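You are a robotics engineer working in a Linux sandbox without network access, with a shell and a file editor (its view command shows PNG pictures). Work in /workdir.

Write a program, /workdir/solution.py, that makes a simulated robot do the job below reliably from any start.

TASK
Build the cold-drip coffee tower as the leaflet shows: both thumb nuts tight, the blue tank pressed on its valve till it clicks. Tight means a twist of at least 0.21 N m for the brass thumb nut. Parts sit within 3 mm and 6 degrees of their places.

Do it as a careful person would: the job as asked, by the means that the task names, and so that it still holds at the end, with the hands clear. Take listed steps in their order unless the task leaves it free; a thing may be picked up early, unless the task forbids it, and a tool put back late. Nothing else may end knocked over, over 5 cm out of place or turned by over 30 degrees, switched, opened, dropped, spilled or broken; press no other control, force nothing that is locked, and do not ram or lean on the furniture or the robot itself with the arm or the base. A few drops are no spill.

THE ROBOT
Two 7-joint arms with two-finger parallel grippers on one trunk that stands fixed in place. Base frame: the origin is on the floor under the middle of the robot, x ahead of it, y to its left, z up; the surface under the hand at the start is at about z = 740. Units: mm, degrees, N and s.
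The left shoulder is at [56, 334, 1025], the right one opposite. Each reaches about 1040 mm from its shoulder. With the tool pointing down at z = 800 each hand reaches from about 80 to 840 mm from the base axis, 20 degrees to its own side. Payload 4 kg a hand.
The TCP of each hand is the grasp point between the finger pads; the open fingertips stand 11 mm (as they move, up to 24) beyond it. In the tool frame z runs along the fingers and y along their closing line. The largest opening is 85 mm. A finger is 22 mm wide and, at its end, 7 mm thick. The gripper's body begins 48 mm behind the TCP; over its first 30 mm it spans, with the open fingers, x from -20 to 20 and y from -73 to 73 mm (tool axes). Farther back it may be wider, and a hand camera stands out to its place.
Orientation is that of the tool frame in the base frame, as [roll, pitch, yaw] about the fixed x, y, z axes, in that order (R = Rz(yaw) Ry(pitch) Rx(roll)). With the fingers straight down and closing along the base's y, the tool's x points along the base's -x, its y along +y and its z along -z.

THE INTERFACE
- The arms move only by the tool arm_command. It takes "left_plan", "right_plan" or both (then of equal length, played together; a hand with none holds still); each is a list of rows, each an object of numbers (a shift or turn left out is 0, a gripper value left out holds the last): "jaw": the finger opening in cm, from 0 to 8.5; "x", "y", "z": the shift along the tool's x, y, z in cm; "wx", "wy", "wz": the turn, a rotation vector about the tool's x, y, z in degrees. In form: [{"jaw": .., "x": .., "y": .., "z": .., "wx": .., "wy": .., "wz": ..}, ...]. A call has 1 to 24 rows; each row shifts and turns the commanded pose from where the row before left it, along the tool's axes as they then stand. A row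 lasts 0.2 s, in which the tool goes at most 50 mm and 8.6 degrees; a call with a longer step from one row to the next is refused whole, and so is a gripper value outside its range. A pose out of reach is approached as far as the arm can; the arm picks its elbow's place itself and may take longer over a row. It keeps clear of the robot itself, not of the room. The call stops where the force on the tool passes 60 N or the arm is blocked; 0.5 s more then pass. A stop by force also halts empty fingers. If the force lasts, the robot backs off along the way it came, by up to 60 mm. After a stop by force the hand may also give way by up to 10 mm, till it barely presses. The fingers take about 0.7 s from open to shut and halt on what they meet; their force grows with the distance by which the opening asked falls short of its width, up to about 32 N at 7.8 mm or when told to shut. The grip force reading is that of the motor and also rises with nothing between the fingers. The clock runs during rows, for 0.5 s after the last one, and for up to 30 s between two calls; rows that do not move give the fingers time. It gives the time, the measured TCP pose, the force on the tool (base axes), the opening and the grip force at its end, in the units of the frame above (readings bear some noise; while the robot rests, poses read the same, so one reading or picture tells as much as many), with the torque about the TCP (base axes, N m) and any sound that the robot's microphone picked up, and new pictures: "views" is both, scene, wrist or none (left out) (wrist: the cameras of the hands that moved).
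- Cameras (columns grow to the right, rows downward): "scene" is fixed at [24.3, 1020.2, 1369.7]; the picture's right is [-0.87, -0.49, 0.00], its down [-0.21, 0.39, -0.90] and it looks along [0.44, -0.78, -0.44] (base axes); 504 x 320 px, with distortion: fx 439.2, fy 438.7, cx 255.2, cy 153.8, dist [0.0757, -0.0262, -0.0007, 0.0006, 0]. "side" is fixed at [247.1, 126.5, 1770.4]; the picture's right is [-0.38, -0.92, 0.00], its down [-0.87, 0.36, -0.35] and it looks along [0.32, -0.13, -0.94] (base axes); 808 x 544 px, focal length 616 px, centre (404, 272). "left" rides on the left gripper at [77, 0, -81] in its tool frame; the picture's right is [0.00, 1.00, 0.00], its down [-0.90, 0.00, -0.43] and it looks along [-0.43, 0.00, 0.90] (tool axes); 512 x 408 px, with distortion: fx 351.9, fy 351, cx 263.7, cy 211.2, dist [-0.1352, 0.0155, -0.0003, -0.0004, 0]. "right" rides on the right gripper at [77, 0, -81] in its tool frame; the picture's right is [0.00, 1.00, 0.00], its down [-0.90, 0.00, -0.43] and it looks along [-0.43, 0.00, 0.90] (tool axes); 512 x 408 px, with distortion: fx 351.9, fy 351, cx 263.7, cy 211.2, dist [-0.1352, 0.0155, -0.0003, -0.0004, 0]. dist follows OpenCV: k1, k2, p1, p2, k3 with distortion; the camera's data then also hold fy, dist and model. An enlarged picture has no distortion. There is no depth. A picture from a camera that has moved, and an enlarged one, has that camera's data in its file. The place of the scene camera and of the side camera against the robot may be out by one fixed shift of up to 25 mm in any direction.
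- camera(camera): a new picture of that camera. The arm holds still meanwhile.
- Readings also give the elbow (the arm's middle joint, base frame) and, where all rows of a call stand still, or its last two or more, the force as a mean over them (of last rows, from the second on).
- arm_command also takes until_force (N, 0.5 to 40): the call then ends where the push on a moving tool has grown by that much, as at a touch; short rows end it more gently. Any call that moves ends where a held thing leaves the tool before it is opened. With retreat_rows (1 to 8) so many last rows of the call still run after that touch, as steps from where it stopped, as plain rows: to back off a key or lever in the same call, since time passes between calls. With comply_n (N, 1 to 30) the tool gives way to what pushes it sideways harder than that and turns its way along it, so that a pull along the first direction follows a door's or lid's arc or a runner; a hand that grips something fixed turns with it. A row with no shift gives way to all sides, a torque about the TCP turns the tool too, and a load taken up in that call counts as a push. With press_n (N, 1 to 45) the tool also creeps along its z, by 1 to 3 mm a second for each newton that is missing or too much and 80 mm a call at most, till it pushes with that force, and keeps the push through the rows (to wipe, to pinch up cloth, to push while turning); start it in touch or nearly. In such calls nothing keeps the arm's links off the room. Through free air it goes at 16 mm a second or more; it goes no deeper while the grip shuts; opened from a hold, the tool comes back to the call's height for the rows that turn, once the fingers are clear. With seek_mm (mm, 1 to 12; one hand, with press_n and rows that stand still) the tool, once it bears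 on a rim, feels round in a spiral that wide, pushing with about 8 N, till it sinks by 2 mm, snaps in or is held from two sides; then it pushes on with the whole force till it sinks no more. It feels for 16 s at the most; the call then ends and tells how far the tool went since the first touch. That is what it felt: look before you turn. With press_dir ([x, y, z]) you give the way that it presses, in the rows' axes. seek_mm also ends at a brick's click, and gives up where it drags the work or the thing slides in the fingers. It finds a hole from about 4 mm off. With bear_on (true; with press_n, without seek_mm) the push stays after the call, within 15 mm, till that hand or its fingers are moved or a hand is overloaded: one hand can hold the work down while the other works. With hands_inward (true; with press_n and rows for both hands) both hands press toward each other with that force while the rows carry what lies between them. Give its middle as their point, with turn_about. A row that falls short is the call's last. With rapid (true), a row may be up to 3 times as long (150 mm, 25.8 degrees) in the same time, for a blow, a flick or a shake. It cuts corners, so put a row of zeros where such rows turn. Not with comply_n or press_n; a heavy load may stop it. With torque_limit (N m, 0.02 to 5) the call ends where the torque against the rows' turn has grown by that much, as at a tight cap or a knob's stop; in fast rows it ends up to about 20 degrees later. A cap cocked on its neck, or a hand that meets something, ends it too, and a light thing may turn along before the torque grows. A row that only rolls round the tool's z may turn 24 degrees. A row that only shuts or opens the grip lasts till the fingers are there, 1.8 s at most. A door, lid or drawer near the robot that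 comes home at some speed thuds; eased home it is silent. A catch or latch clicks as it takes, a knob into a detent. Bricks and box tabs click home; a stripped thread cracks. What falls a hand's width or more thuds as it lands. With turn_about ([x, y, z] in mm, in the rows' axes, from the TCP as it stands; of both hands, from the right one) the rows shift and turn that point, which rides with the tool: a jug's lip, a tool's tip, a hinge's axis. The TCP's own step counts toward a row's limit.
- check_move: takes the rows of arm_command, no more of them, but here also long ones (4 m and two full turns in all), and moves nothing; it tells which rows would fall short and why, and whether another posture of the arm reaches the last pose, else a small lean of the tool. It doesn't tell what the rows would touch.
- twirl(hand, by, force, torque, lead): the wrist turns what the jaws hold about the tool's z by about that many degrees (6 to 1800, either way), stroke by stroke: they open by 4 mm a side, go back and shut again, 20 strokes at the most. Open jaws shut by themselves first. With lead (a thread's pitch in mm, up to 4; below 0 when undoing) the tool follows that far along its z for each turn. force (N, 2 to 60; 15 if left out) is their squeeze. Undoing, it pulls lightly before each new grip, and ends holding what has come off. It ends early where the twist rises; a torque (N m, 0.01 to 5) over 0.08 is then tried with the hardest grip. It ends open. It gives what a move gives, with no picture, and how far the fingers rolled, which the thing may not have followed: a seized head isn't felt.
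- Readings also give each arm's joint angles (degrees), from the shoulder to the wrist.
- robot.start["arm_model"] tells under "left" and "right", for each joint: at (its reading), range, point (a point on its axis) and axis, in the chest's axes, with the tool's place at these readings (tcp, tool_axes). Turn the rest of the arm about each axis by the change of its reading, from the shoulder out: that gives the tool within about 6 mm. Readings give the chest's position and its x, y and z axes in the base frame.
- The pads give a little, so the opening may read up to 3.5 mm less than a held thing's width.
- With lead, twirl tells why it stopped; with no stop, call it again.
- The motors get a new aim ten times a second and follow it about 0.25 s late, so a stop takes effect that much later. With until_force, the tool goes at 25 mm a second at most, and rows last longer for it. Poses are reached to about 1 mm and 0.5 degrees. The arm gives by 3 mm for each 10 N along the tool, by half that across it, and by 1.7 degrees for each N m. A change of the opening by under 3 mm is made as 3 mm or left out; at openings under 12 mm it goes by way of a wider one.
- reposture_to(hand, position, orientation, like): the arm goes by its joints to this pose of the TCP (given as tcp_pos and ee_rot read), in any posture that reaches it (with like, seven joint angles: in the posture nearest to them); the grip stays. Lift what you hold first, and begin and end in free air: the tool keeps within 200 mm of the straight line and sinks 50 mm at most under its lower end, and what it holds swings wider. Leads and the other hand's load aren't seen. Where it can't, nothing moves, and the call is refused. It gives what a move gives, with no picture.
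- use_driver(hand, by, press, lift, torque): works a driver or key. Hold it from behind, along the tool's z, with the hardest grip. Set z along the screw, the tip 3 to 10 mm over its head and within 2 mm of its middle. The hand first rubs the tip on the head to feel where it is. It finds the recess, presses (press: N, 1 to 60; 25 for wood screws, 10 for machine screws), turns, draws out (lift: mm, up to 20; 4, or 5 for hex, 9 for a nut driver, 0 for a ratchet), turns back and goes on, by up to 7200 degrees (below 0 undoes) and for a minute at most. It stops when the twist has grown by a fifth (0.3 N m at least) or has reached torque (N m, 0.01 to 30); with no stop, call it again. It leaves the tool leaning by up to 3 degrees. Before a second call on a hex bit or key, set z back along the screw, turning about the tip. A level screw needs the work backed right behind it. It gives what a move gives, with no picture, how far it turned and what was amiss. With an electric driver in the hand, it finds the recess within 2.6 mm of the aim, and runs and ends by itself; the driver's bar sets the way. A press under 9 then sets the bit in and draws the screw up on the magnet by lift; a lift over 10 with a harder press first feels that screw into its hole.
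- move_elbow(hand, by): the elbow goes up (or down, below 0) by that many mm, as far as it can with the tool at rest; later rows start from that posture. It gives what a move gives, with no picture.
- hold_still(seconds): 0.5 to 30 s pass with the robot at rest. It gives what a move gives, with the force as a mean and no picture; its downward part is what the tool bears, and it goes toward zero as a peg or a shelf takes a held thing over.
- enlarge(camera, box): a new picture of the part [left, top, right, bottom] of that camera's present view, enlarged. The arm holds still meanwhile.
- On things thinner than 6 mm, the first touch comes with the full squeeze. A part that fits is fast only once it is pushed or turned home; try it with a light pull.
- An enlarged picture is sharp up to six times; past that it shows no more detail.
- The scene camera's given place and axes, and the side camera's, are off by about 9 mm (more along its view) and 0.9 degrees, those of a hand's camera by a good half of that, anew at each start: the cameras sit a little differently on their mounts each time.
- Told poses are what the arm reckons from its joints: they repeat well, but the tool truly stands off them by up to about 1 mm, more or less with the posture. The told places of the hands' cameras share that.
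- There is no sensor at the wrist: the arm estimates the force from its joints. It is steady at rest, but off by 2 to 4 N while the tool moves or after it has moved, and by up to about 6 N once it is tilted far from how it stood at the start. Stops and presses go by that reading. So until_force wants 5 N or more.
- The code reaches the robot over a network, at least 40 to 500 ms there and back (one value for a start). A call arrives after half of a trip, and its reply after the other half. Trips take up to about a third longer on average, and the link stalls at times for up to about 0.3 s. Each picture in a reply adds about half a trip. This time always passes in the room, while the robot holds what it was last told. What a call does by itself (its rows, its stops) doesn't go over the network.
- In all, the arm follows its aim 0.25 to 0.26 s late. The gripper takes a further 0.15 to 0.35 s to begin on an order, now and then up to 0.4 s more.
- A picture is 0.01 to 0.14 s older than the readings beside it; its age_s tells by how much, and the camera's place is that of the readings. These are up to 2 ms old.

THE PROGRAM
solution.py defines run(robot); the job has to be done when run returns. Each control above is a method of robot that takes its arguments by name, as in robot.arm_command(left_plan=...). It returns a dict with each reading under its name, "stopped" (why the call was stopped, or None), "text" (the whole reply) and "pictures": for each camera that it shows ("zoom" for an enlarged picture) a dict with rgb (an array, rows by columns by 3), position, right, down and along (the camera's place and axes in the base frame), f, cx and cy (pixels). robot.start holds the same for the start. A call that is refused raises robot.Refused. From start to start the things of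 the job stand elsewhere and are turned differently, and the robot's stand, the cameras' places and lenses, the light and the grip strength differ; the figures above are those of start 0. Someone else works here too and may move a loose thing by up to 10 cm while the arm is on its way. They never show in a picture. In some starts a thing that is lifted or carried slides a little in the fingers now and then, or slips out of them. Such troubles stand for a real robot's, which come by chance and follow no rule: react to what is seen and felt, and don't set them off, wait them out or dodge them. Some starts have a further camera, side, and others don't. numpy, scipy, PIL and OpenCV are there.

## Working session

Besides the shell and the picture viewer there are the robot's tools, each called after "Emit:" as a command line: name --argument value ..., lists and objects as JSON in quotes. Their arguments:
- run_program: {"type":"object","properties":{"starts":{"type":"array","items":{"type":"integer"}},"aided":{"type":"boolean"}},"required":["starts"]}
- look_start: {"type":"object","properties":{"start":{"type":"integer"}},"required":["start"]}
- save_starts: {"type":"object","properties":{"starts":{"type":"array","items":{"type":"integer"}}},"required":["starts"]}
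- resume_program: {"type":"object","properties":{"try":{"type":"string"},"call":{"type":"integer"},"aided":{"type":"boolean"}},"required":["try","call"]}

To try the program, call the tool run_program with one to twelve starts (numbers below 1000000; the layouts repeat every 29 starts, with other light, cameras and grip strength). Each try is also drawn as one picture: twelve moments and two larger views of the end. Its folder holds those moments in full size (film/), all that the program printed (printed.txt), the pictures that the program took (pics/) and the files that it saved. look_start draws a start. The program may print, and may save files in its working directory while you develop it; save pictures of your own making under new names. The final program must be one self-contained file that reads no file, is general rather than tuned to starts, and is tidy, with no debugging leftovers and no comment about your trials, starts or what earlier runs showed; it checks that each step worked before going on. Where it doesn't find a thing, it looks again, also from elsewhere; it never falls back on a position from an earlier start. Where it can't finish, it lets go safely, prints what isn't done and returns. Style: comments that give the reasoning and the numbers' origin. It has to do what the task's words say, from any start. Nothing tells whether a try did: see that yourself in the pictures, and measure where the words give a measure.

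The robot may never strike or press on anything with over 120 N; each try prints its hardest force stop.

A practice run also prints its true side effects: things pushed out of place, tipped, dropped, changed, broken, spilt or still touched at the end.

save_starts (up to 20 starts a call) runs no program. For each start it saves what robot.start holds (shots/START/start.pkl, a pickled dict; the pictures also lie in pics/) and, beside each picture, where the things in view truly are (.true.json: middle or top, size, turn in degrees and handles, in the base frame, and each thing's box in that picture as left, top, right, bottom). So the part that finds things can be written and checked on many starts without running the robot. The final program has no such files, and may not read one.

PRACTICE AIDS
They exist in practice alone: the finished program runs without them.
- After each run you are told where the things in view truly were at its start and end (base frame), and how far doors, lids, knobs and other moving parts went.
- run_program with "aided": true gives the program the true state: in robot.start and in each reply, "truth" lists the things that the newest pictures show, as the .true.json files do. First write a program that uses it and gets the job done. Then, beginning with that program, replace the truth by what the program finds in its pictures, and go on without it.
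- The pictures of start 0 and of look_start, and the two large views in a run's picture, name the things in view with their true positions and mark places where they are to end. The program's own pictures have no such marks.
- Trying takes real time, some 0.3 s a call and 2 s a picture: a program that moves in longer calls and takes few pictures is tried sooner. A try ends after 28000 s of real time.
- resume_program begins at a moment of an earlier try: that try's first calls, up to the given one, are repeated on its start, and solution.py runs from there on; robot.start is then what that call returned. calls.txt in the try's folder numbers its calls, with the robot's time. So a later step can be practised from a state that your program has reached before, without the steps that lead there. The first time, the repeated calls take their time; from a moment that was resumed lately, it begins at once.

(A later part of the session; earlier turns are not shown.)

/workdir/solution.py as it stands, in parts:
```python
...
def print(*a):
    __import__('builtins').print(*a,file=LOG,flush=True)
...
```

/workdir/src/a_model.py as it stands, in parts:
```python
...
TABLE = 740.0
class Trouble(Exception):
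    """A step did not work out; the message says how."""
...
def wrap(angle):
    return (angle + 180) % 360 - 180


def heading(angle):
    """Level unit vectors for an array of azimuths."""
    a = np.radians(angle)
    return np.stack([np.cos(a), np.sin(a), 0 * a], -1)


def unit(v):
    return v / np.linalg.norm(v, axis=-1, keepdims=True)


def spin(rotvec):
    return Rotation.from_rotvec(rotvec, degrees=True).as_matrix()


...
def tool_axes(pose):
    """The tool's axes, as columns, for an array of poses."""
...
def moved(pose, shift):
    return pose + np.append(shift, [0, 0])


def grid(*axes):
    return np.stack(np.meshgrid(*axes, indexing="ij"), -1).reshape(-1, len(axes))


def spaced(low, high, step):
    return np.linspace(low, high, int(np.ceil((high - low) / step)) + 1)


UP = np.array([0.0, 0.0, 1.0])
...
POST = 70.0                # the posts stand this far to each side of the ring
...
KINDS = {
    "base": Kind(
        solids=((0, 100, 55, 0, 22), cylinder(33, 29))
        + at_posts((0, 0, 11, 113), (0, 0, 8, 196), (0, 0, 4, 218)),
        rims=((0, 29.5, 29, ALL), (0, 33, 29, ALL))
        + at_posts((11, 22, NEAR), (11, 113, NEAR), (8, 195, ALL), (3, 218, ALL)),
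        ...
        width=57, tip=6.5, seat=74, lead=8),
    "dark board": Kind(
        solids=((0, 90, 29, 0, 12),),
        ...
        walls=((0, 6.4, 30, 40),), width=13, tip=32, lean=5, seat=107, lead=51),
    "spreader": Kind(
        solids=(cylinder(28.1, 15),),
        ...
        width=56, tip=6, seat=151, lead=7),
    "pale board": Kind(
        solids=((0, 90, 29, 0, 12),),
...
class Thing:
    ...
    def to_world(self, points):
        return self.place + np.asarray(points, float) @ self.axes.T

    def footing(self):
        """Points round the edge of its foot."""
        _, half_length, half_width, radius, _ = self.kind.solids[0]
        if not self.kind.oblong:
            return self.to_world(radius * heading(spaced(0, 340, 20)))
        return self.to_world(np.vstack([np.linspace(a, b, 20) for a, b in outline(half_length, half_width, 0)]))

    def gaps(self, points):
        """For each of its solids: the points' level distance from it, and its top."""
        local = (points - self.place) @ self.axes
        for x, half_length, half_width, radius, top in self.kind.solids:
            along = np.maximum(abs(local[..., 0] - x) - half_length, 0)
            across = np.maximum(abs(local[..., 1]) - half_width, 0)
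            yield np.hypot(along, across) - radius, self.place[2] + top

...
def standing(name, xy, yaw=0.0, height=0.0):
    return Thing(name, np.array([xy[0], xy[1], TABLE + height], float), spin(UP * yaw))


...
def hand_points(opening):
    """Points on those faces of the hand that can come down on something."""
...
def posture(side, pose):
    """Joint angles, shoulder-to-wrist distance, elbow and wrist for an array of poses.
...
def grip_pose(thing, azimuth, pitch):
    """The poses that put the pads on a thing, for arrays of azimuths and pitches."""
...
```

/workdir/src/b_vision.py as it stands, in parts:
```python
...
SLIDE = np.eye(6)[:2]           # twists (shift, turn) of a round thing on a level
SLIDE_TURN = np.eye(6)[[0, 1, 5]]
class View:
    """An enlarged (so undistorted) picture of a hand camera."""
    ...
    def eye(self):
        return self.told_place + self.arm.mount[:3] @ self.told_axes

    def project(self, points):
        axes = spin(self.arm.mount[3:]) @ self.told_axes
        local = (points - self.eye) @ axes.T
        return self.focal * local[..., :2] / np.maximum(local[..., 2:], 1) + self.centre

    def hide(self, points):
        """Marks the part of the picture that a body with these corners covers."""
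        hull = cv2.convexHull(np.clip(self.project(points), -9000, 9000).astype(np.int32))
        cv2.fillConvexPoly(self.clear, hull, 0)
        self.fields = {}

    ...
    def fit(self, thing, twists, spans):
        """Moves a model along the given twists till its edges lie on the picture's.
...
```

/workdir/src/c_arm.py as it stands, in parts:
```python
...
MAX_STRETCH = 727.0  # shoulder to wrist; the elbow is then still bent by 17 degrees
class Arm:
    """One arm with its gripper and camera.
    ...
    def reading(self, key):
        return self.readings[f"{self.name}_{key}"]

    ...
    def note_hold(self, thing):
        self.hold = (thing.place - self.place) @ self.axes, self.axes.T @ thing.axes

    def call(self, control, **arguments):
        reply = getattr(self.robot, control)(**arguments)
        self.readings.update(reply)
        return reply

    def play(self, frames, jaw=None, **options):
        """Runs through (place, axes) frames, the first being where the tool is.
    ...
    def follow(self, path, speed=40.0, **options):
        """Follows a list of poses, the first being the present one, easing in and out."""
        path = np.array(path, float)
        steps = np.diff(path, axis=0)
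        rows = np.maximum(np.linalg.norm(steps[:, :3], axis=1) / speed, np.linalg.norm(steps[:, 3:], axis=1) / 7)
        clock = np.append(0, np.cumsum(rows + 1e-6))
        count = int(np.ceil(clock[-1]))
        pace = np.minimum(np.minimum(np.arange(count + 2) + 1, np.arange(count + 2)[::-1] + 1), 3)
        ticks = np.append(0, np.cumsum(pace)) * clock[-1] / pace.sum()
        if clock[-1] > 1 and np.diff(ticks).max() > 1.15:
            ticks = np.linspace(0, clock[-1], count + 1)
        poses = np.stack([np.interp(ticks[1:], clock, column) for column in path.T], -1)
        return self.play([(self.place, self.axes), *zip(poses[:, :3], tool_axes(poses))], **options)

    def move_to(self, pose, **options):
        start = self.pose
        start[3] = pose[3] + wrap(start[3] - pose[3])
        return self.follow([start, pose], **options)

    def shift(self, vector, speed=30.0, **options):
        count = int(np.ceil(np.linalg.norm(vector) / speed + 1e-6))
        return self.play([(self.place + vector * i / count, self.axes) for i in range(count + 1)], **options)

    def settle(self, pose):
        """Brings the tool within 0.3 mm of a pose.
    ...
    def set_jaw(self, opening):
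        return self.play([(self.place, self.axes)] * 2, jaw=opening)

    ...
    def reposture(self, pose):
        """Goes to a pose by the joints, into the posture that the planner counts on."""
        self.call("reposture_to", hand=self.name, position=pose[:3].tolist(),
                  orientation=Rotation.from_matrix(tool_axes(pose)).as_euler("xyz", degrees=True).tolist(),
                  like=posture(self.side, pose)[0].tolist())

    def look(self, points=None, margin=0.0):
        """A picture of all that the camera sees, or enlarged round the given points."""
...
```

```bash
cd /workdir/src; python3 - <<'E'
s=open('c_arm.py').read()
a=s.index("        count = int(np.ceil(clock[-1]))\n"); b=s.index("        return self.play([(self.place, self.axes), *zip(")
s=s[:a]+'''        pace = np.ones(1) / 3
        while pace.sum() < clock[-1]:
            ramp = np.arange(1, len(pace) + 2) / 3
            pace = np.minimum(1, np.minimum(ramp, ramp[::-1]))
        ticks = np.cumsum(pace) * clock[-1] / pace.sum()
        poses = np.stack([np.interp(ticks, clock, column) for column in path.T], -1)
'''+s[b:]
open('c_arm.py','w').write(s)
s=open('a_model.py').read()
s=s.replace('''    def gaps(self, points):
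        """For each of its solids: the points' level distance from it, and its top."""
        local = (points - self.place) @ self.axes
        for x, half_length, half_width, radius, top in self.kind.solids:
''','''    def corners(self):
        """Points whose hull holds the thing."""
        return np.vstack([self.footing(), self.footing() + self.kind.top * self.axes[:, 2]])

    def gaps(self, points, posts_only=False):
        """For each of its solids: the points' level distance from it, and its top."""
        local = (points - self.place) @ self.axes
        for x, half_length, half_width, radius, top in self.kind.solids:
            if posts_only and x == 0:
                continue
''')
open('a_model.py','w').write(s)
E
cat > d_plan.py <<'E'


# ---------------------------------------------------------------- planning

PITCHES = np.array([0, 5, 12, 20, 28, 36, 44])
CARRY = 80.0  # the least height of hand and load in transit: the tallest loose part has 66


def open_width(kind):
    return min(85, kind.width + 16)


def arm_points(side, poses, opening, load=()):
    """World points of hand, load (given in the tool frame) and forearm, for each pose."""
    points = np.vstack([hand_points(opening), *load])
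    _, _, elbow, wrist = posture(side, poses)
    forearm = wrist[:, None] + np.linspace(-0.1, 0.7, 9)[:, None] * (elbow - wrist)[:, None] - 55 * UP
    aside = 30 * unit(np.cross(UP, elbow - wrist))[:, None]
    return np.concatenate([poses[:, None, :3] + points @ tool_axes(poses).transpose(0, 2, 1),
                           forearm, forearm + aside, forearm - aside], 1)


def safe_height(points, poses, things):
    """The TCP heights at which those points pass well over or beside everything."""
    rise = TABLE + CARRY - points[..., 2].min(1)
    for thing in things:
        if thing.place[2] + thing.kind.top > TABLE + CARRY - 14:
            for gap, top in thing.gaps(points):
                rise = np.maximum(rise, np.where(gap < 22, top + 14 - points[..., 2], -np.inf).max(1))
    return poses[:, 2] + rise


def clearance(points, things, touched):
    """The least distance from each set of points to the things.

    All moves to and from a grip are vertical, so a thing counts as filling the space
    under it. Of the things that are meant to be touched, only the posts count.
    """
    least = np.full(len(points), 25.0)
    low, high = points.min((0, 1)), points.max((0, 1))
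    for thing in things:
        reach = thing.kind.radius + 130 * (thing.name == "leaflet") + 25
        if (thing.place[:2] > low[:2] - reach).all() and (thing.place[:2] < high[:2] + reach).all():
            near = points[:, points[..., 2].min(0) < thing.place[2] + thing.kind.top + 25]
            for gap, top in thing.gaps(near, posts_only=thing in touched):
                least = np.minimum(least, np.maximum(gap, near[..., 2] - top).min(1, initial=25))
    return least


def strain(side, poses):
    """A cost for postures near the arm's limits, infinite beyond them."""
    joints, stretch, _, _ = posture(side, poses)
    fine = ((stretch < MAX_STRETCH) & (joints[..., 3] < 138) & (abs(joints[..., 4]) < 95)
            & (joints[..., 5] > 15) & (joints[..., 5] < 110) & (abs(joints[..., 6]) < 150))
    return np.where(fine, (joints[..., 6] / 110) ** 2 + np.maximum(0, stretch - 695) / 15, np.inf)


def rate_grips(side, thing, things, touched=(), loaded=False):
    """Azimuths for holding a thing at its place, and their costs by pitch and azimuth."""
    kind = thing.kind
    turns = [0, 180] if kind.oblong and thing.name != "base" else np.arange(0, 360, 7.5)
    azimuths = wrap(thing.yaw + np.array(turns))
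    poses = grip_pose(thing, azimuths[None], PITCHES[:, None]).reshape(-1, 5)
    cost = strain(side, poses) + poses[:, 4] / 12
    keep = np.isfinite(cost)
    if keep.any():
        poses = poses[keep]
        points = arm_points(side, poses, open_width(kind))
        room = clearance(points, things, (thing, *touched))
        if loaded:
            points = np.concatenate([points, np.tile(thing.footing(), (len(poses), 1, 1))], 1)
        poses[:, 2] = np.maximum(poses[:, 2], safe_height(points, poses, things))
        cost[keep] += np.where(room > 3, 30 / np.maximum(room, 3), np.inf) + strain(side, poses)
    return azimuths, cost.reshape(len(PITCHES), -1)


@dataclass
class Move:
    """One pick and place."""
    cost: float
    arm: Arm = None
    pitch: float = 0.0
    azimuth: float = 0.0      # at the pick
    end_azimuth: float = 0.0
    goal: Thing = None


def best_move(starts, ends, goal, lean=90):
    """The cheapest hand and pitch, from rate_grips results by arm for both ends."""
    best = Move(np.inf)
    for arm, (azimuths, costs) in starts.items():
        end_azimuths, end_costs = ends[arm]
        totals = np.where(PITCHES <= lean, costs.min(1) + end_costs.min(1), np.inf)
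        i = totals.argmin()
        if totals[i] < best.cost:
            best = Move(totals[i], arm, PITCHES[i], azimuths[costs[i].argmin()],
                        end_azimuths[end_costs[i].argmin()], goal)
    return best
E
cat > f_job.py <<'E'


# --------------------------------------------------------------------- job

# The leaflet's steps: part, what it sits in or on, and its place along the base.
STEPS = (("carafe", "base", 0), ("funnel", "carafe", 0), ("dark board", "base", 0),
         ("cup", "dark board", 0), ("filter", "cup", 0), ("spreader", "cup", 0),
         ("pale board", "base", 0), ("nut", "pale board", -POST), ("nut", "pale board", POST),
         ("valve", "pale board", 0), ("tank", "valve", 0), ("lid", "tank", 0))
FOUND = 0.5  # the least edge match of a thing that is there


class Job:
    def __init__(self, robot):
        readings = dict(robot.start)
        self.robot = robot
        self.arms = [Arm(robot, name, readings) for name in ("left", "right")]
        self.things = []  # all that stands on the table or in the tower
        self.tower = []   # the seated parts
        self.area = None  # half-planes round the things as first found: table for certain

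    def named(self, name):
        return next(thing for thing in self.things if thing.name == name)

    @property
    def base(self):
        return self.named("base")

    def others(self, *things):
        return [thing for thing in self.things if thing not in things]

    # ------------------------------------------------------------- moving

    def rest_pose(self, arm):
        return np.array([420, 500 * arm.side, 1090, 15 * arm.side, 0], float)

    def travel(self, arm, goal, jaw=None):
        """Goes to a pose, or to the nearest one above it that is safe to move in.

        The way curves round the shoulder, keeps the wrist from winding up, and is no
        higher than it has to be, so that a part that slips has little to fall.
        """
        for other in self.arms:
            if other is not arm and np.linalg.norm(other.place - self.rest_pose(other)[:3]) > 60:
                self.route(other, self.rest_pose(other))
        self.route(arm, goal, jaw)

    def route(self, arm, goal, jaw=None):
        start, shoulder = arm.pose, np.array([58, 335 * arm.side])
        ends = [[np.linalg.norm(pose[:2] - shoulder), arm.bearing(pose), wrap(pose[3] - arm.bearing(pose)), pose[4]]
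                for pose in (start, goal)]
        radius, bearing, twist, pitch = np.linspace(*ends, 40).T
        load = [(arm.held().footing() - arm.place) @ arm.axes] if arm.load else []
        things = self.others(arm.load)
        for _ in range(6):
            path = np.c_[shoulder + radius[:, None] * heading(bearing)[:, :2],
                         np.full(40, goal[2]), bearing + twist, pitch]
            points = arm_points(arm.side, path, max(arm.opening, jaw or 0), load)
            z = safe_height(points, path, things)
            z[0], z[-1] = max(z[0], start[2]), max(z[-1], goal[2])
            z = np.minimum(np.maximum.accumulate(z), np.maximum.accumulate(z[::-1])[::-1])
            run = np.append(0, np.cumsum(np.linalg.norm(np.diff(path[:, :2], axis=0), axis=1)))
            path[:, 2] = (z - abs(run - run[:, None])).max(1)  # no steeper than 45 degrees
            excess = posture(arm.side, path)[1] - MAX_STRETCH
            if excess[1:].max() < 1:
                break
            radius[1:] -= 1.1 * np.maximum(excess[1:], 0)
        stopped = None
        if path[0, 2] > start[2] + 2:
            stopped = arm.move_to(path[0])
        stopped = stopped or arm.follow(path, jaw=jaw)
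        if stopped:
            raise Trouble(f"the {arm.name} arm stopped on its way: {stopped}")

    # ------------------------------------------------------------- looking

    def sight(self, arm, thing, span):
        """Looks at a standing thing; returns it as it is found, or None."""
        view = arm.look(thing.corners(), span + 3)
        if arm.load:
            view.hide(arm.held().corners())
        if thing.kind.oblong:
            found, match = view.fit(thing, SLIDE_TURN, [span, span, span / 2])
        else:
            found, match = view.fit(thing, SLIDE, [span, span])
        return found if match > FOUND else None

    def calibrate(self, arm):
        """Finds the camera's true mount from sights of one part from all sides.

        The told mount is some millimetres out, and the parts have 0.5 mm of play.
        """
        def handiness(thing):
            return (abs(np.linalg.norm(thing.place[:2] - [58, 335 * arm.side]) - 500)
                    + max(0, 260 - np.linalg.norm(thing.place - self.base.place)))

        marks = [thing for thing in self.things if thing.name in ("funnel", "spreader", "cup", "tank", "lid", "nut")]
        for mark in sorted(marks, key=handiness)[:3]:
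            views = []
            for twist, height, back, aside in CALIBRATION_POSES:
                azimuth = arm.bearing(mark.place) + twist
                place = mark.place + height * UP - back * heading(azimuth) + aside * heading(azimuth + 90)
                self.travel(arm, np.append(place, [azimuth, 0]), jaw=85)
                views.append(arm.look(mark.corners(), 16))
            if solve_mount(arm, mark, views):
                return
        raise Trouble(f"the {arm.name} camera could not be calibrated")

    # ------------------------------------------------------------ planning

    def rate(self, thing, ignored, touched=(), loaded=True):
        return {arm: rate_grips(arm.side, thing, self.others(ignored), touched, loaded) for arm in self.arms}

    def free_spots(self, part, keep_off=()):
        """Places on the table with room for a part, with the gap round each."""
        spots = grid(spaced(340, 800, 20), spaced(-600, 600, 20), spaced(0, 150, 30) if part.kind.oblong else [0])
        rim = standing(part.name, (0, 0)).footing()
        points = rim @ spin(spots[:, 2:] * UP).transpose(0, 2, 1) + (spots * [1, 1, 0])[:, None]
        gaps = np.where((points[..., :2] @ self.area[:, :2].T + self.area[:, 2]).max((1, 2)) < 0, 60.0, 0)
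        for thing in [*self.others(part), *keep_off]:
            inside = np.linalg.norm(spots[:, :2] - thing.place[:2], axis=1) < 50
            gaps = np.minimum(gaps, np.where(inside, 0, next(thing.gaps(points))[0].min(1)))
        return spots[gaps > 14], gaps[gaps > 14]

    def plan_relay(self, part, starts, onward=None, keep_off=()):
        """A move to a free spot; with onward, to one from which that move can be made."""
        spots, gaps = self.free_spots(part, keep_off)
        score = np.linalg.norm(spots[:, :2] - part.place[:2], axis=1) / 15 - gaps
        for ratings, lean in ((starts, 90), onward or (starts, 90)):
            cheapest = np.full(len(spots), np.inf)
            for arm, (_, costs) in ratings.items():
                for pitch in PITCHES[np.isfinite(costs.min(1)) & (PITCHES <= lean)]:
                    poses = np.c_[spots[:, :2], np.full(len(spots), TABLE + 120), arm.bearing(spots), 0 * gaps + pitch]
                    cheapest = np.minimum(cheapest, strain(arm.side, poses))
            score += 20 * cheapest
        best = Move(np.inf)
        for _ in range(14):
            if not np.isfinite(score).any():
                break
            x, y, yaw = spots[score.argmin()]
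            score[np.linalg.norm(spots - [x, y, yaw], axis=1) < 35] = np.inf
            spot = standing(part.name, (x, y), yaw)
            there = self.rate(spot, part)
            move = best_move(starts, there, spot)
            if onward:
                move.cost += best_move(there, onward[0], None, onward[1]).cost
            best = min(best, move, key=lambda m: m.cost)
        return best

    def plan(self, part, seat, holder):
        """The next move of a part: into its seat, or to a spot from where that is possible."""
        starts, ends = self.rate(part, part), self.rate(seat, part, [holder])
        move = best_move(starts, ends, seat, part.kind.lean)
        if move.cost > 12:
            relay = self.plan_relay(part, starts, (ends, part.kind.lean))
            if relay.cost + 3 < move.cost:
                move = relay
        if not np.isfinite(move.cost):
            raise Trouble(f"no hand can bring the {part.name} to its place")
        return move

    # ------------------------------------------------------ pick and place

    def pick(self, part, move):
        """Grips a part. Returns False if it stands elsewhere than planned for."""
        arm, kind, turn = move.arm, part.kind, move.azimuth - part.yaw
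        self.travel(arm, grip_pose(part, move.azimuth, move.pitch), jaw=open_width(kind))
        found = self.sight(arm, part, 8)
        if found is None:
            raise Trouble(f"the {part.name} is not where it was")
        part.place, part.axes = found.place, found.axes
        pose = grip_pose(part, part.yaw + turn, move.pitch)
        arm.move_to(np.r_[pose[:2], arm.place[2], pose[3:]])
        if arm.move_to(pose, speed=10, until_force=12):
            raise Trouble(f"the hand met something on its way down to the {part.name}")
        found = self.sight(arm, part, 4)
        if found is None:
            raise Trouble(f"the {part.name} is not between the fingers")
        part.place, part.axes = found.place, found.axes
        arm.settle(grip_pose(part, part.yaw + turn, move.pitch))
        arm.set_jaw(0)
        found = self.sight(arm, part, 3)
        if found is None or abs(arm.opening - kind.width + 1) > 3.5:
            raise Trouble(f"the fingers shut to {arm.opening} mm on the {part.name}")
        arm.load = part
        arm.note_hold(found)
        self.check_hold(arm)

    def check_hold(self, arm):
        """Measures how the load lies in the fingers; it may have slid or swung."""
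        held = arm.held()
        x, y, z = arm.axes.T
        twists = np.array([[*x, 0, 0, 0], [*z, 0, 0, 0], [0, 0, 0, *y], [*y, 0, 0, 0]])
        view = arm.look(held.corners(), 8)
        found, match = view.fit(held, twists, [4, 6, 6, 0])
        return found, match

    def pose_for(self, arm, goal, azimuth):
        """The pose at which the load is upright at the goal."""
        place, axes = arm.hold
        pose = np.array([0, 0, 0, azimuth, np.degrees(np.arctan2(axes[0, 2], -axes[2, 2]))])
        if goal.kind.oblong:
            skew = goal.yaw - Thing(goal.name, place, tool_axes(pose) @ axes).yaw
            pose[3] += wrap(2 * skew) / 2
        pose[:3] = goal.place - tool_axes(pose) @ place
        return pose

    def lower(self, arm, pose, lead):
        """Lowers the load to a pose till it bears; returns how far it stays above it."""
        arm.move_to(np.r_[pose[:2], arm.place[2], pose[3:]])
        arm.move_to(moved(pose, (lead + 6) * UP), speed=25)
        arm.settle(moved(pose, (lead + 4) * UP))
        for _ in range(3):
            before = arm.place[2]
            arm.shift((pose[2] - 4 - before) * UP, speed=2.5, until_force=7)
            if arm.place[2] < pose[2] + 1.5 or before - arm.place[2] < 1:
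                break
        return arm.place[2] - pose[2]

    def let_go(self, arm):
        part, arm.load = arm.load, None
        arm.set_jaw(part.kind.width + (4 if part.name == "filter" else 12))
        self.withdraw(arm)

    def withdraw(self, arm):
        pose = arm.pose[None]
        height = safe_height(arm_points(arm.side, pose, arm.opening), pose, self.things)[0]
        arm.shift(max(height - pose[0, 2], 30) * UP)

    def set_down(self, move):
        arm, part = move.arm, move.arm.load
        self.travel(arm, self.pose_for(arm, move.goal, move.end_azimuth))
        self.check_hold(arm)
        self.lower(arm, self.pose_for(arm, move.goal, move.end_azimuth), 0)
        part.place, part.axes = move.goal.place, move.goal.axes
        self.let_go(arm)

    def seat_on(self, name, holder, along):
        return standing(name, holder.to_world([along, 0, 0]), holder.yaw, KINDS[name].seat)

    def insert(self, move, holder, along):
        arm, part = move.arm, move.arm.load
        pose = self.pose_for(arm, move.goal, move.end_azimuth)
        aside = 80 * heading(pose[3] + 90) if part.kind.oblong else -35 * heading(pose[3])
        self.travel(arm, moved(pose, aside + (part.kind.lead + 50) * UP))
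        found = self.sight(arm, holder, 5)
        if found is None:
            raise Trouble(f"the {holder.name} is not where it was")
        holder.place, holder.axes = found.place, found.axes
        self.check_hold(arm)
        seat = self.seat_on(part.name, holder, along)
        pose = self.pose_for(arm, seat, move.end_azimuth)
        self.travel(arm, moved(pose, (part.kind.lead + 6) * UP))
        short = self.lower(arm, pose, part.kind.lead)
        if part.name == "tank":
            arm.shift(-14 * UP, speed=1, until_force=30)
        part.place, part.axes = seat.place, seat.axes
        if part.name == "nut":
            self.tighten(arm)
            part.place = part.place - 7 * UP
        self.let_go(arm)
        self.tower.append(part)
        self.sight(arm, part, 3)

    def tighten(self, arm):
        for _ in range(8):
            reply = arm.call("twirl", hand=arm.name, by=1800, force=15, torque=0.3, lead=1.1)
            if reply["stopped"]:
                break

    def install(self, name, holder_name, along):
        holder = self.named(holder_name)
        part = next(thing for thing in self.things if thing.name == name and thing not in self.tower)
        for _ in range(3):
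            seat = self.seat_on(name, holder, along)
            move = self.plan(part, seat, holder)
            self.pick(part, move)
            if move.goal is seat:
                return self.insert(move, holder, along)
            self.set_down(move)

    def build(self):
        for arm in self.arms:
            arm.move_to(np.r_[400, 400 * arm.side, 1130, arm.pose[3:]])
        for arm in self.arms:
            arm.reposture(self.rest_pose(arm))
        self.survey()
        self.area = ConvexHull(np.vstack([t.footing()[:, :2] for t in self.things if t.name != "leaflet"])).equations
        for arm in self.arms:
            self.calibrate(arm)
        for step in STEPS:
            self.install(*step)
        for arm in self.arms:
            self.travel(arm, self.rest_pose(arm))


def run(robot):
    Job(robot).build()
E
cat >> b_vision.py <<'E'


# The hand's turn against the arm, its height, and its shift back and aside from a mark.
# Near and far sights part a turn of the camera from a shift; sights in the picture's
# corners give its roll and its shift along the view.
CALIBRATION_POSES = ((-105, 100, 60, 0), (-105, 110, 0, 60), (-105, 270, 0, 0),
                     (0, 270, 40, 110), (0, 270, 40, -110), (0, 100, 0, 0),
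                     (105, 100, 60, 0), (105, 110, 0, -60), (105, 270, 0, 0))


def solve_mount(arm, mark, views):
    """Sets the mount and the mark's place so that all sights agree; False if they don't."""
    middle = mark.kind.rims[0][2] * UP
    for span in (13, 2, 1):
        sights = []
        for view in views:
            found, match = view.fit(mark, np.eye(6)[:3], [span, span, span / 2])
            if match > FOUND:
                sights.append((view, view.project(found.to_world(middle)), np.linalg.norm(found.to_world(middle) - view.eye)))
        if len(sights) < len(views) - 2:
            break

        def misses(x):
            arm.mount, point = x[:6], np.append(x[6:], TABLE) + middle
            rows = [np.append((view.project(point) - pixel) * distance / view.focal,
                              0.2 * (np.linalg.norm(point - view.eye) - distance))  # size gives distance less well
                    for view, pixel, distance in sights]
            return np.concatenate(rows + [x[:3] * 0.03, x[3:6] * 0.2])

        result = least_squares(misses, np.append(arm.mount, mark.place[:2]), loss="soft_l1", f_scale=0.3)
        arm.mount, mark.place = result.x[:6], np.append(result.x[6:], TABLE)
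    else:
        if np.percentile(abs(result.fun), 90) < 0.6:
            return True
    arm.mount = np.zeros(6)
    return False
E
cat > z_dev.py <<'E'


# ---- development hooks
import os, pickle, builtins, time as _time
_LOG = open('log.txt', 'w') if os.path.exists('.link') else None
np.set_printoptions(precision=2, suppress=True, linewidth=220)
def log(*a): builtins.print(*a, file=_LOG, flush=True)
REC = dict(fits=[], survey=[]); TRUTH = {}; _state = dict(n=0)
def _short(n): return {'dark shelf board': 'dark board', 'pale shelf board': 'pale board'}.get(n, n.split()[-1])
def _note(r):
    seen = {}
    for t in r.get('truth', []): seen.setdefault(_short(t['name']), []).append(t)
    for n, ts in seen.items():
        if n == 'nut' and len(ts) < 2:
            old = TRUTH.get(n, [])
            if len(old) == 2: old.sort(key=lambda o: np.linalg.norm(np.array(o['centre']) - ts[0]['centre'])); old[0] = ts[0]
            elif not old or np.linalg.norm(np.array(old[0]['centre']) - ts[0]['centre']) > 20: TRUTH[n] = old + ts
        else: TRUTH[n] = ts
class Spy:
    def __init__(s, robot): s._r = robot; s.start = robot.start; s.Refused = robot.Refused; _note(robot.start)
    def __getattr__(s, name):
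        def f(**k):
            r = getattr(s._r, name)(**k); _state['n'] += 1; _note(r)
            if 'time' in r: _state['t'] = r['time']
            extra = [l for l in r['text'].split('\n') if l and not l.startswith(('left_', 'right_', 'time', 'chest', 'left joints', 'right joints'))]
            if name not in ('enlarge', 'camera') and (extra or r['stopped']):
                h = k.get('hand') or ('left' if 'left_plan' in k else 'right')
                log(f"      #{_state['n']} {name} {extra} F", r.get(h + '_contact_force'), r.get(h + '_moment'), r.get(h + '_tcp_pos'), r.get(h + '_width'))
            return r
        return f
def _true(thing):
    ts = TRUTH.get(thing.name, [])
    if not ts: return None
    c = thing.to_world(UP * thing.kind.top / 2)
    t = min(ts, key=lambda t: np.linalg.norm(t['centre'] - c))
    return f"err {c - t['centre']} tilt {t['tilt']}" + (f" dyaw {wrap(2 * (thing.yaw - t['yaw'])) / 2:.1f}" if thing.kind.oblong else '')
_fit = View.fit
def _fit2(self, thing, twists, spans):
    found, match = _fit(self, thing, twists, spans)
    import inspect; who = [f.function for f in inspect.stack()[1:4]]
    if 'solve_mount' not in who or spans[0] == 1:
        ang = Rotation.from_matrix(found.axes @ thing.axes.T).as_rotvec(degrees=True)
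        if 'solve_mount' not in who: log(f"    #{_state['n']} fit {thing.name} {who[0]}<{who[1]} m={match:.2f} d={found.place - thing.place} a={ang} {_true(found)}")
        REC['fits'].append(dict(n=_state['n'], who=who, name=thing.name, jpg=cv2.imencode('.png', self.rgb)[1], f=self.focal, c=self.centre, place=self.told_place, axes=self.told_axes,
            mount=self.arm.mount.copy(), clear=cv2.imencode('.png', self.clear.astype(np.uint8))[1], guess=(thing.place, thing.axes), found=(found.place, found.axes), match=match, twists=twists, spans=spans,
            tool=(self.arm.place, self.arm.axes), opening=self.arm.opening, hand=self.arm.name, truth=pickle.loads(pickle.dumps(TRUTH.get(thing.name)))))
    return found, match
View.fit = _fit2
def _wrap(cls, name, after=None, before=None):
    f = getattr(cls, name)
    def g(self, *a, **k):
        if before: before(self, *a, **k)
        r = f(self, *a, **k)
        if after: after(self, r, *a, **k)
        return r
    setattr(cls, name, g)
_wrap(Job, 'install', before=lambda s, *a: log(f"== #{_state['n']} t={_state.get('t')} install", a))
_wrap(Job, 'plan', after=lambda s, m, part, seat, *a: log(f"  plan {part.name} at {part.place[:2]} {m.arm.name} pitch {m.pitch} az {m.azimuth:.0f}->{m.end_azimuth:.0f} cost {m.cost:.1f}", '' if m.goal is seat else f'RELAY {m.goal.place[:2]}'))
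_wrap(Job, 'lower', after=lambda s, r, arm, pose, lead: log(f"  #{_state['n']} lower short {r:.1f} lateral {arm.place[:2] - pose[:2]} F {arm.reading('contact_force')}"))
def _route(s, r, arm, goal, jaw=None):
    j = np.array(arm.reading('joint angles')); d = j - posture(arm.side, arm.pose)[0]; e = arm.pose - goal; e[3] = wrap(e[3])
    if abs(e[[0, 1, 3, 4]]).max() > 4 or abs(d[[4, 5, 6]]).max() > 30: log(f"    #{_state['n']} route {arm.name} miss {e} joints {j} off {d.round()}")
_wrap(Job, 'route', after=_route)
_wrap(Arm, 'settle', after=lambda s, r, pose: (np.hypot(*(s.place - pose[:3])[:2]) > 0.3) and log(f"    #{_state['n']} settle left {s.place - pose[:3]}"))
_sm = solve_mount
def solve_mount(arm, mark, views):
    ok = _sm(arm, mark, views)
    d = np.array([_fit(v, mark, np.eye(6)[:3], [1, 1, 1])[0].place - mark.place for v in views])
    log(f"  mount {arm.name} {ok} on {mark.name} {arm.mount} rms {np.sqrt((d ** 2).mean(0))} {_true(mark)}"); return ok
def _survey(self):
    for arm in self.arms:
        for x, y in ((465, 390), (735, 390), (735, 120), (465, 120)):
            self.travel(arm, np.array([x, y * arm.side, 1080, 0, 25.5]))
            v = arm.look()
            REC['survey'].append(dict(jpg=cv2.imencode('.png', v.rgb)[1], f=v.focal, c=v.centre, place=v.told_place, axes=v.told_axes, hand=arm.name, clear=cv2.imencode('.png', v.clear.astype(np.uint8))[1]))
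    REC['truth'] = pickle.loads(pickle.dumps(TRUTH))
    self.things = [standing(n, t['centre'], t['yaw'] if KINDS[n].oblong else 0) for n, ts in TRUTH.items() if n in KINDS and n != 'leaflet' for t in ts]
if not hasattr(Job, 'survey'): Job.survey = _survey
_run = run
def run(robot):
    try: _run(Spy(robot))
    except Exception:
        import traceback; log(traceback.format_exc()); builtins.print(traceback.format_exc()[-300:])
    log('end', _state); pickle.dump(REC, open('rec.pkl', 'wb'))
E
cat > /workdir/mk.sh <<'E'
#!/bin/bash
cd /workdir/src
cat [a-y]_*.py > ../final.py
if [ "$1" = final ]; then cp ../final.py ../solution.py; else cat ../final.py z_dev.py $1 > ../solution.py; fi
python3 -m py_compile ../solution.py
E
chmod +x /workdir/mk.sh; /workdir/mk.sh
```

```text
(no output)
```

Emit:
run_program --starts '[7]' --aided true

```text
start 7: the program ran to its end; ended at 221 s after 135 calls; force stops 0; side effects: none; picture: runs/011_start7/film.png
truly, at the start (base frame, mm): tower base middle [472.0, -130.0, 849.0], turned 3.0 degrees; clear carafe middle [571.0, -12.0, 770.0], turned -58.0 degrees; black funnel middle [468.0, 106.0, 748.0], turned -19.0 degrees; dark shelf board middle [712.0, -62.0, 746.0], turned 57.0 degrees; amber grounds cup middle [617.0, 88.0, 767.0], turned -118.0 degrees; mesh filter middle [469.0, 215.0, 761.0], turned -2.0 degrees; white drip spreader middle [498.0, 307.0, 747.0], turned -144.0 degrees; pale shelf board middle [501.0, -335.0, 746.0], turned 83.0 degrees; steel drip valve middle [713.0, -341.0, 761.0], turned -86.0 degrees; wooden tank lid middle [575.0, -520.0, 752.0], turned 107.0 degrees; brass thumb nut middle [375.0, -246.0, 747.0], turned -1.0 degrees; brass thumb nut middle [387.0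, -308.0, 747.0], turned -94.0 degrees; blue water tank middle [632.0, -242.0, 773.0], turned 71.0 degrees
truly, at the end (base frame, mm): tower base middle [472.0, -130.0, 849.0], turned 3.0 degrees; clear carafe middle [472.0, -130.0, 792.0], turned -55.0 degrees; black funnel middle [472.0, -130.0, 822.0], turned -31.0 degrees; dark shelf board middle [713.0, -62.0, 746.0], turned 58.0 degrees; amber grounds cup middle [617.0, 88.0, 767.0], turned -118.0 degrees; mesh filter middle [469.0, 215.0, 761.0], turned -2.0 degrees; white drip spreader middle [498.0, 307.0, 747.0], turned -144.0 degrees; pale shelf board middle [501.0, -335.0, 746.0], turned 83.0 degrees; steel drip valve middle [713.0, -341.0, 761.0], turned -86.0 degrees; wooden tank lid middle [575.0, -520.0, 752.0], turned 107.0 degrees; brass thumb nut middle [375.0, -246.0, 747.0], turned -1.0 degrees; brass thumb nut middle [387.0, -308.0, 747.0], turned -94.0 degrees; blue water tank middle [632.0, -242.0, 773.0], turned 71.0 degrees; leaflet middle [926.0, -79.0, 873.0], turned -91.0 degrees
in g
    r = f(self, *a, **k)
  File "solution.py", line 772, in route
    raise Trouble(f"the {arm.name} arm stopped on its way: {stopped}")
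<run_path>.Trouble: the right arm stopped on its way: stopped in row 6 (right hand): the held thing left the tool; the commanded pose is now the measured one
```

```bash
cd /workdir; cat $(ls -d runs/* | tail -1)/log.txt | cut -c1-230
```

```text
  mount left True on funnel [ 0.08 -3.62  6.29 -0.01  0.26  0.31] rms [0.09 0.13 0.12] err [-0.25 -1.65  0.  ] tilt 0
  mount right True on lid [-1.37 -0.37  1.43 -0.44  0.1  -0.19] rms [0.06 0.07 0.18] err [-0.42 -0.23  0.  ] tilt 0
== #63 t=117.0 install ('carafe', 'base', 0)
  plan carafe at [571. -12.] left pitch 0 az -60->-57 cost 4.1 
    #66 fit carafe sight<pick m=1.81 d=[-0.38 -0.88  0.  ] a=[0. 0. 0.] err [-0.38 -0.88  0.  ] tilt 0
    #69 fit carafe sight<pick m=1.49 d=[0.   0.12 0.  ] a=[0. 0. 0.] err [-0.38 -0.75  0.  ] tilt 0
    #76 settle left [ 0.48 -0.05  0.04]
    #78 fit carafe sight<pick m=1.68 d=[-0.5  -0.19  0.  ] a=[0. 0. 0.] err [-0.88 -0.94  0.  ] tilt 0
    #79 fit carafe check_hold<pick m=2.11 d=[ 0.28 -0.61  0.87] a=[-0.11 -0.06 -0.  ] err [-0.63 -1.49  0.87] tilt 0
    #82 fit base sight<insert m=1.40 d=[-0.44 -1.03  0.  ] a=[ 0.    0.   -0.15] err [-0.44 -1.03  0.  ] tilt 0 dyaw -0.1
    #83 fit carafe check_hold<insert m=1.90 d=[ 0.75 -0.46  0.18] a=[-0.11 -0.07  0.  ] err [-0.05 -1.7   0.99] tilt 0
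      #89 arm_command ["stopped in row 6 (left hand): the force on the tool changed by as much as was asked; the commanded pose now lies on the row's line, as far along as the tool got"] F [0.8, -0.3, 1.9] [0.18, 0.12, -0.05] [472
  #89 lower short 0.2 lateral [ 0.07 -0.16] F [0.8, -0.3, 1.9]
    #92 fit carafe sight<insert m=1.66 d=[ 0.22 -0.41  0.  ] a=[0. 0. 0.] err [-0.22 -1.44  0.  ] tilt 0
== #92 t=159.0 install ('funnel', 'carafe', 0)
  plan funnel at [467.75 104.35] right pitch 0 az 60->48 cost 2.5 
    #95 fit funnel sight<pick m=2.11 d=[0.12 1.62 0.  ] a=[0. 0. 0.] err [-0.13 -0.03  0.  ] tilt 0
    #98 fit funnel sight<pick m=1.87 d=[-0.09  0.    0.  ] a=[0. 0. 0.] err [-0.22 -0.03  0.  ] tilt 0
    #105 fit funnel sight<pick m=1.78 d=[-0.44  0.47  0.  ] a=[0. 0. 0.] err [-0.66  0.44  0.  ] tilt 0
    #106 fit funnel check_hold<pick m=1.84 d=[0.06 0.1  0.19] a=[-0.05  0.03 -0.  ] err [-0.6   0.55  0.19] tilt 0
    #109 fit carafe sight<insert m=1.35 d=[0.19 1.   0.  ] a=[0. 0. 0.] err [-0.25 -0.03  0.  ] tilt 0
    #110 fit funnel check_hold<insert m=1.92 d=[ 0.06 -0.07  0.16] a=[-0.05  0.04 -0.  ] err [-0.19  0.71 -0.14] tilt 0
      #120 arm_command ["stopped in row 7 (right hand): the force on the tool changed by as much as was asked; the commanded pose now lies on the row's line, as far along as the tool got"] F [-1.1, 0.4, 0.2] [-0.11, -0.22, 0.09] [
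  #120 lower short 1.0 lateral [0.4  0.63] F [-1.1, 0.4, 0.2]
    #123 fit funnel sight<insert m=1.96 d=[0.16 0.53 0.  ] a=[0. 0. 0.] err [-0.1  0.5  0. ] tilt 0
== #123 t=204.4 install ('dark board', 'base', 0)
  plan dark board at [712. -62.] right pitch 12 az 57->3 cost 6.4 
    #126 fit dark board sight<pick m=2.02 d=[-0.38  0.88  0.  ] a=[0.   0.   0.08] err [-0.38  0.88  0.  ] tilt 0 dyaw 0.1
    #129 fit dark board sight<pick m=1.67 d=[-0.12 -0.25  0.  ] a=[0.   0.   0.11] err [-0.5   0.62  0.  ] tilt 0 dyaw 0.2
    #133 fit dark board sight<pick m=1.64 d=[-0.31  0.25  0.  ] a=[0.   0.   0.11] err [-0.81 -0.12  0.  ] tilt 0 dyaw 0.3
    #134 fit dark board check_hold<pick m=1.73 d=[-0.03  0.07  0.18] a=[-0.7   0.45 -0.  ] err [-0.79  0.02  0.18] tilt 0 dyaw 0.3
      #135 arm_command ['heard: thud', 'stopped in row 6 (right hand): the held thing left the tool; the commanded pose is now the measured one'] F [-1.8, 1.7, 0.1] [-0.17, -0.38, 0.07] [723.5, -43.7, 914.5] 4.8
Traceback (most recent call last):
  File "solution.py", line 1078, in run
    try: _run(Spy(robot))
         ~~~~^^^^^^^^^^^^
  File "solution.py", line 997, in run
    Job(robot).build()
    ~~~~~~~~~~~~~~~~^^
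  File "solution.py", line 991, in build
    self.install(*step)
    ~~~~~~~~~~~~^^^^^^^
  File "solution.py", line 1050, in g
    r = f(self, *a, **k)
  File "solution.py", line 978, in install
    return self.insert(move, holder, along)
           ~~~~~~~~~~~^^^^^^^^^^^^^^^^^^^^^
  File "solution.py", line 944, in insert
    self.travel(arm, moved(pose, aside + (part.kind.lead + 50) * UP))
    ~~~~~~~~~~~^^^^^^^^^^^^^^^^^^^^^^^^^^^^^^^^^^^^^^^^^^^^^^^^^^^^^^
  File "solution.py", line 745, in travel
    self.route(arm, goal, jaw)
    ~~~~~~~~~~^^^^^^^^^^^^^^^^
  File "solution.py", line 1050, in g
    r = f(self, *a, **k)
  File "solution.py", line 772, in route
    raise Trouble(f"the {arm.name} arm stopped on its way: {stopped}")
<run_path>.Trouble: the right arm stopped on its way: stopped in row 6 (right hand): the held thing left the tool; the commanded pose is now the measured one

end {'n': 135, 't': 221.1}
```

```bash
cd /workdir/src; python3 - <<'E'
s=open('f_job.py').read()
a=s.index("        for _ in range(3):\n            seat = self.seat_on(name, holder, along)"); b=s.index("    def build(self):")
s=s[:a]+'''        for _ in range(8):
            seat = self.seat_on(name, holder, along)
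            move = self.plan(part, seat, holder)
            try:
                self.pick(part, move)
                if move.goal is seat:
                    return self.insert(move, holder, along)
                self.set_down(move)
            except Trouble as trouble:
                self.recover(move.arm, part, trouble)

    def recover(self, arm, part, trouble):
        arm.load = None
        arm.set_jaw(open_width(part.kind))
        self.withdraw(arm)
        self.look_again(arm, part)

'''+s[b:]
open('f_job.py','w').write(s)
s=open('z_dev.py').read()
s=s.replace("if not hasattr(Job, 'survey'): Job.survey = _survey","""if not hasattr(Job, 'survey'): Job.survey = _survey
def _again(self, arm, part):
    _survey(self, True)
    for th in self.things:
        if th not in self.tower:
            t = min(TRUTH[th.name], key=lambda t: np.linalg.norm(t['centre'] - th.place))
            if np.linalg.norm((t['centre'] - th.place)[:2]) > 3 or th is part: log('   refind', th.name, th.place, t['centre'], t['yaw'], t['tilt'])
            if th is part and (t['tilt'] > 10 or abs(t['foot_top_z'][0] - 740) > 3): raise RuntimeError('lying')
            n = standing(th.name, t['centre'], t['yaw'] if th.kind.oblong else 0); th.place, th.axes = n.place, n.axes
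if not hasattr(Job, 'look_again'): Job.look_again = _again
_wrap(Job, 'recover', before=lambda s, arm, part, tr: log(f"  !! #{_state['n']} {tr}"))""")
s=s.replace("def _survey(self):","def _survey(self, again=False):").replace("    REC['truth'] = pickle","    if again: return\n    REC['truth'] = pickle")
s=s.replace("""log(f"      #{_state['n']} {name} {extra} F\"""","""log(f"      #{_state['n']} {name} {[e.replace('the force on the tool changed by as much as was asked', 'touch').split(';')[0] for e in extra]} F\"""")
s=s.replace("""hand=arm.name, clear=cv2.imencode('.png', v.clear.astype(np.uint8))[1]))
""","""hand=arm.name, clear=cv2.imencode('.png', v.clear.astype(np.uint8))[1], mount=arm.mount.copy(), truth=pickle.loads(pickle.dumps(TRUTH))))
""")
open('z_dev.py','w').write(s)
E
/workdir/mk.sh
```

```text
(no output)
```

Emit:
run_program --starts '[7,11]' --aided true

```text
start 7: the program ran to its end; ended at 493 s after 315 calls; force stops 0; side effects: none; picture: runs/012_start7/film.png
truly, at the start (base frame, mm): tower base middle [472.0, -130.0, 849.0], turned 3.0 degrees; clear carafe middle [571.0, -12.0, 770.0], turned -58.0 degrees; black funnel middle [468.0, 106.0, 748.0], turned -19.0 degrees; dark shelf board middle [712.0, -62.0, 746.0], turned 57.0 degrees; amber grounds cup middle [617.0, 88.0, 767.0], turned -118.0 degrees; mesh filter middle [469.0, 215.0, 761.0], turned -2.0 degrees; white drip spreader middle [498.0, 307.0, 747.0], turned -144.0 degrees; pale shelf board middle [501.0, -335.0, 746.0], turned 83.0 degrees; steel drip valve middle [713.0, -341.0, 761.0], turned -86.0 degrees; wooden tank lid middle [575.0, -520.0, 752.0], turned 107.0 degrees; brass thumb nut middle [375.0, -246.0, 747.0], turned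 -1.0 degrees; brass thumb nut middle [387.0, -308.0, 747.0], turned -94.0 degrees; blue water tank middle [632.0, -242.0, 773.0], turned 71.0 degrees
truly, at the end (base frame, mm): tower base middle [472.0, -130.0, 849.0], turned 3.0 degrees; clear carafe middle [472.0, -130.0, 792.0], turned -50.0 degrees; black funnel middle [472.0, -130.0, 822.0], turned -31.0 degrees; dark shelf board middle [472.0, -130.0, 858.0], turned 2.0 degrees; amber grounds cup middle [472.0, -129.0, 869.0], turned -125.0 degrees; mesh filter middle [473.0, -129.0, 866.0], turned -15.0 degrees; white drip spreader middle [472.0, -129.0, 896.0], turned -164.0 degrees; pale shelf board middle [471.0, -130.0, 942.0], turned 3.0 degrees; steel drip valve middle [713.0, -341.0, 761.0], turned -86.0 degrees; wooden tank lid middle [575.0, -520.0, 752.0], turned 107.0 degrees; brass thumb nut middle [340.0, -261.0, 747.0], turned -144.0 degrees; brass thumb nut middle [387.0, -308.0, 747.0], turned -94.0 degrees; blue water tank middle [632.0, -242.0, 773.0], turned 71.0 degrees
~~~~~~~~~~~~~~~^^^^^^^^^^^
  File "solution.py", line 1092, in _again
    if th is part and (t['tilt'] > 10 or abs(t['foot_top_z'][0] - 740) > 3): raise RuntimeError('lying')
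                                                                             ^^^^^^^^^^^^^^^^^^^^^^^^^^^
RuntimeError: lying

start 11: the program ran to its end; ended at 272 s after 179 calls; force stops 0; side effects: dt cup on the floor; picture: runs/012_start11/film.png
truly, at the start (base frame, mm): tower base middle [492.0, -81.0, 849.0], turned 84.0 degrees; clear carafe middle [504.0, 176.0, 770.0], turned -69.0 degrees; black funnel middle [500.0, 72.0, 748.0], turned 9.0 degrees; dark shelf board middle [669.0, 83.0, 746.0], turned 142.0 degrees; amber grounds cup middle [534.0, 277.0, 767.0], turned -123.0 degrees; mesh filter middle [709.0, -85.0, 761.0], turned -129.0 degrees; white drip spreader middle [666.0, 222.0, 747.0], turned -68.0 degrees; pale shelf board middle [692.0, -194.0, 746.0], turned 15.0 degrees; steel drip valve middle [521.0, -490.0, 761.0], turned 44.0 degrees; wooden tank lid middle [536.0, -249.0, 752.0], turned -157.0 degrees; brass thumb nut middle [554.0, -339.0, 747.0], turned 128.0 degrees; brass thumb nut middle [678.0, -378.0, 747.0], turned 52.0 degrees; blue water tank middle [834.0, -299.0, 773.0], turned -169.0 degrees
truly, at the end (base frame, mm): tower base middle [492.0, -81.0, 849.0], turned 84.0 degrees; clear carafe middle [493.0, -81.0, 792.0], turned -68.0 degrees; black funnel middle [493.0, -80.0, 822.0], turned -13.0 degrees; dark shelf board middle [521.0, -93.0, 912.0], turned 59.0 degrees; amber grounds cup middle [46.0, -540.0, 27.0], turned 127.0 degrees; mesh filter middle [709.0, -85.0, 761.0], turned -129.0 degrees; white drip spreader middle [666.0, 222.0, 747.0], turned -68.0 degrees; pale shelf board middle [692.0, -194.0, 746.0], turned 15.0 degrees; steel drip valve middle [521.0,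 -490.0, 761.0], turned 44.0 degrees; wooden tank lid middle [536.0, -249.0, 752.0], turned -157.0 degrees; brass thumb nut middle [554.0, -339.0, 747.0], turned 128.0 degrees; brass thumb nut middle [678.0, -378.0, 747.0], turned 52.0 degrees; blue water tank middle [834.0, -299.0, 773.0], turned -169.0 degrees
~~~~~~~~~~~~~~~^^^^^^^^^^^
  File "solution.py", line 1092, in _again
    if th is part and (t['tilt'] > 10 or abs(t['foot_top_z'][0] - 740) > 3): raise RuntimeError('lying')
                                                                             ^^^^^^^^^^^^^^^^^^^^^^^^^^^
RuntimeError: lying
```

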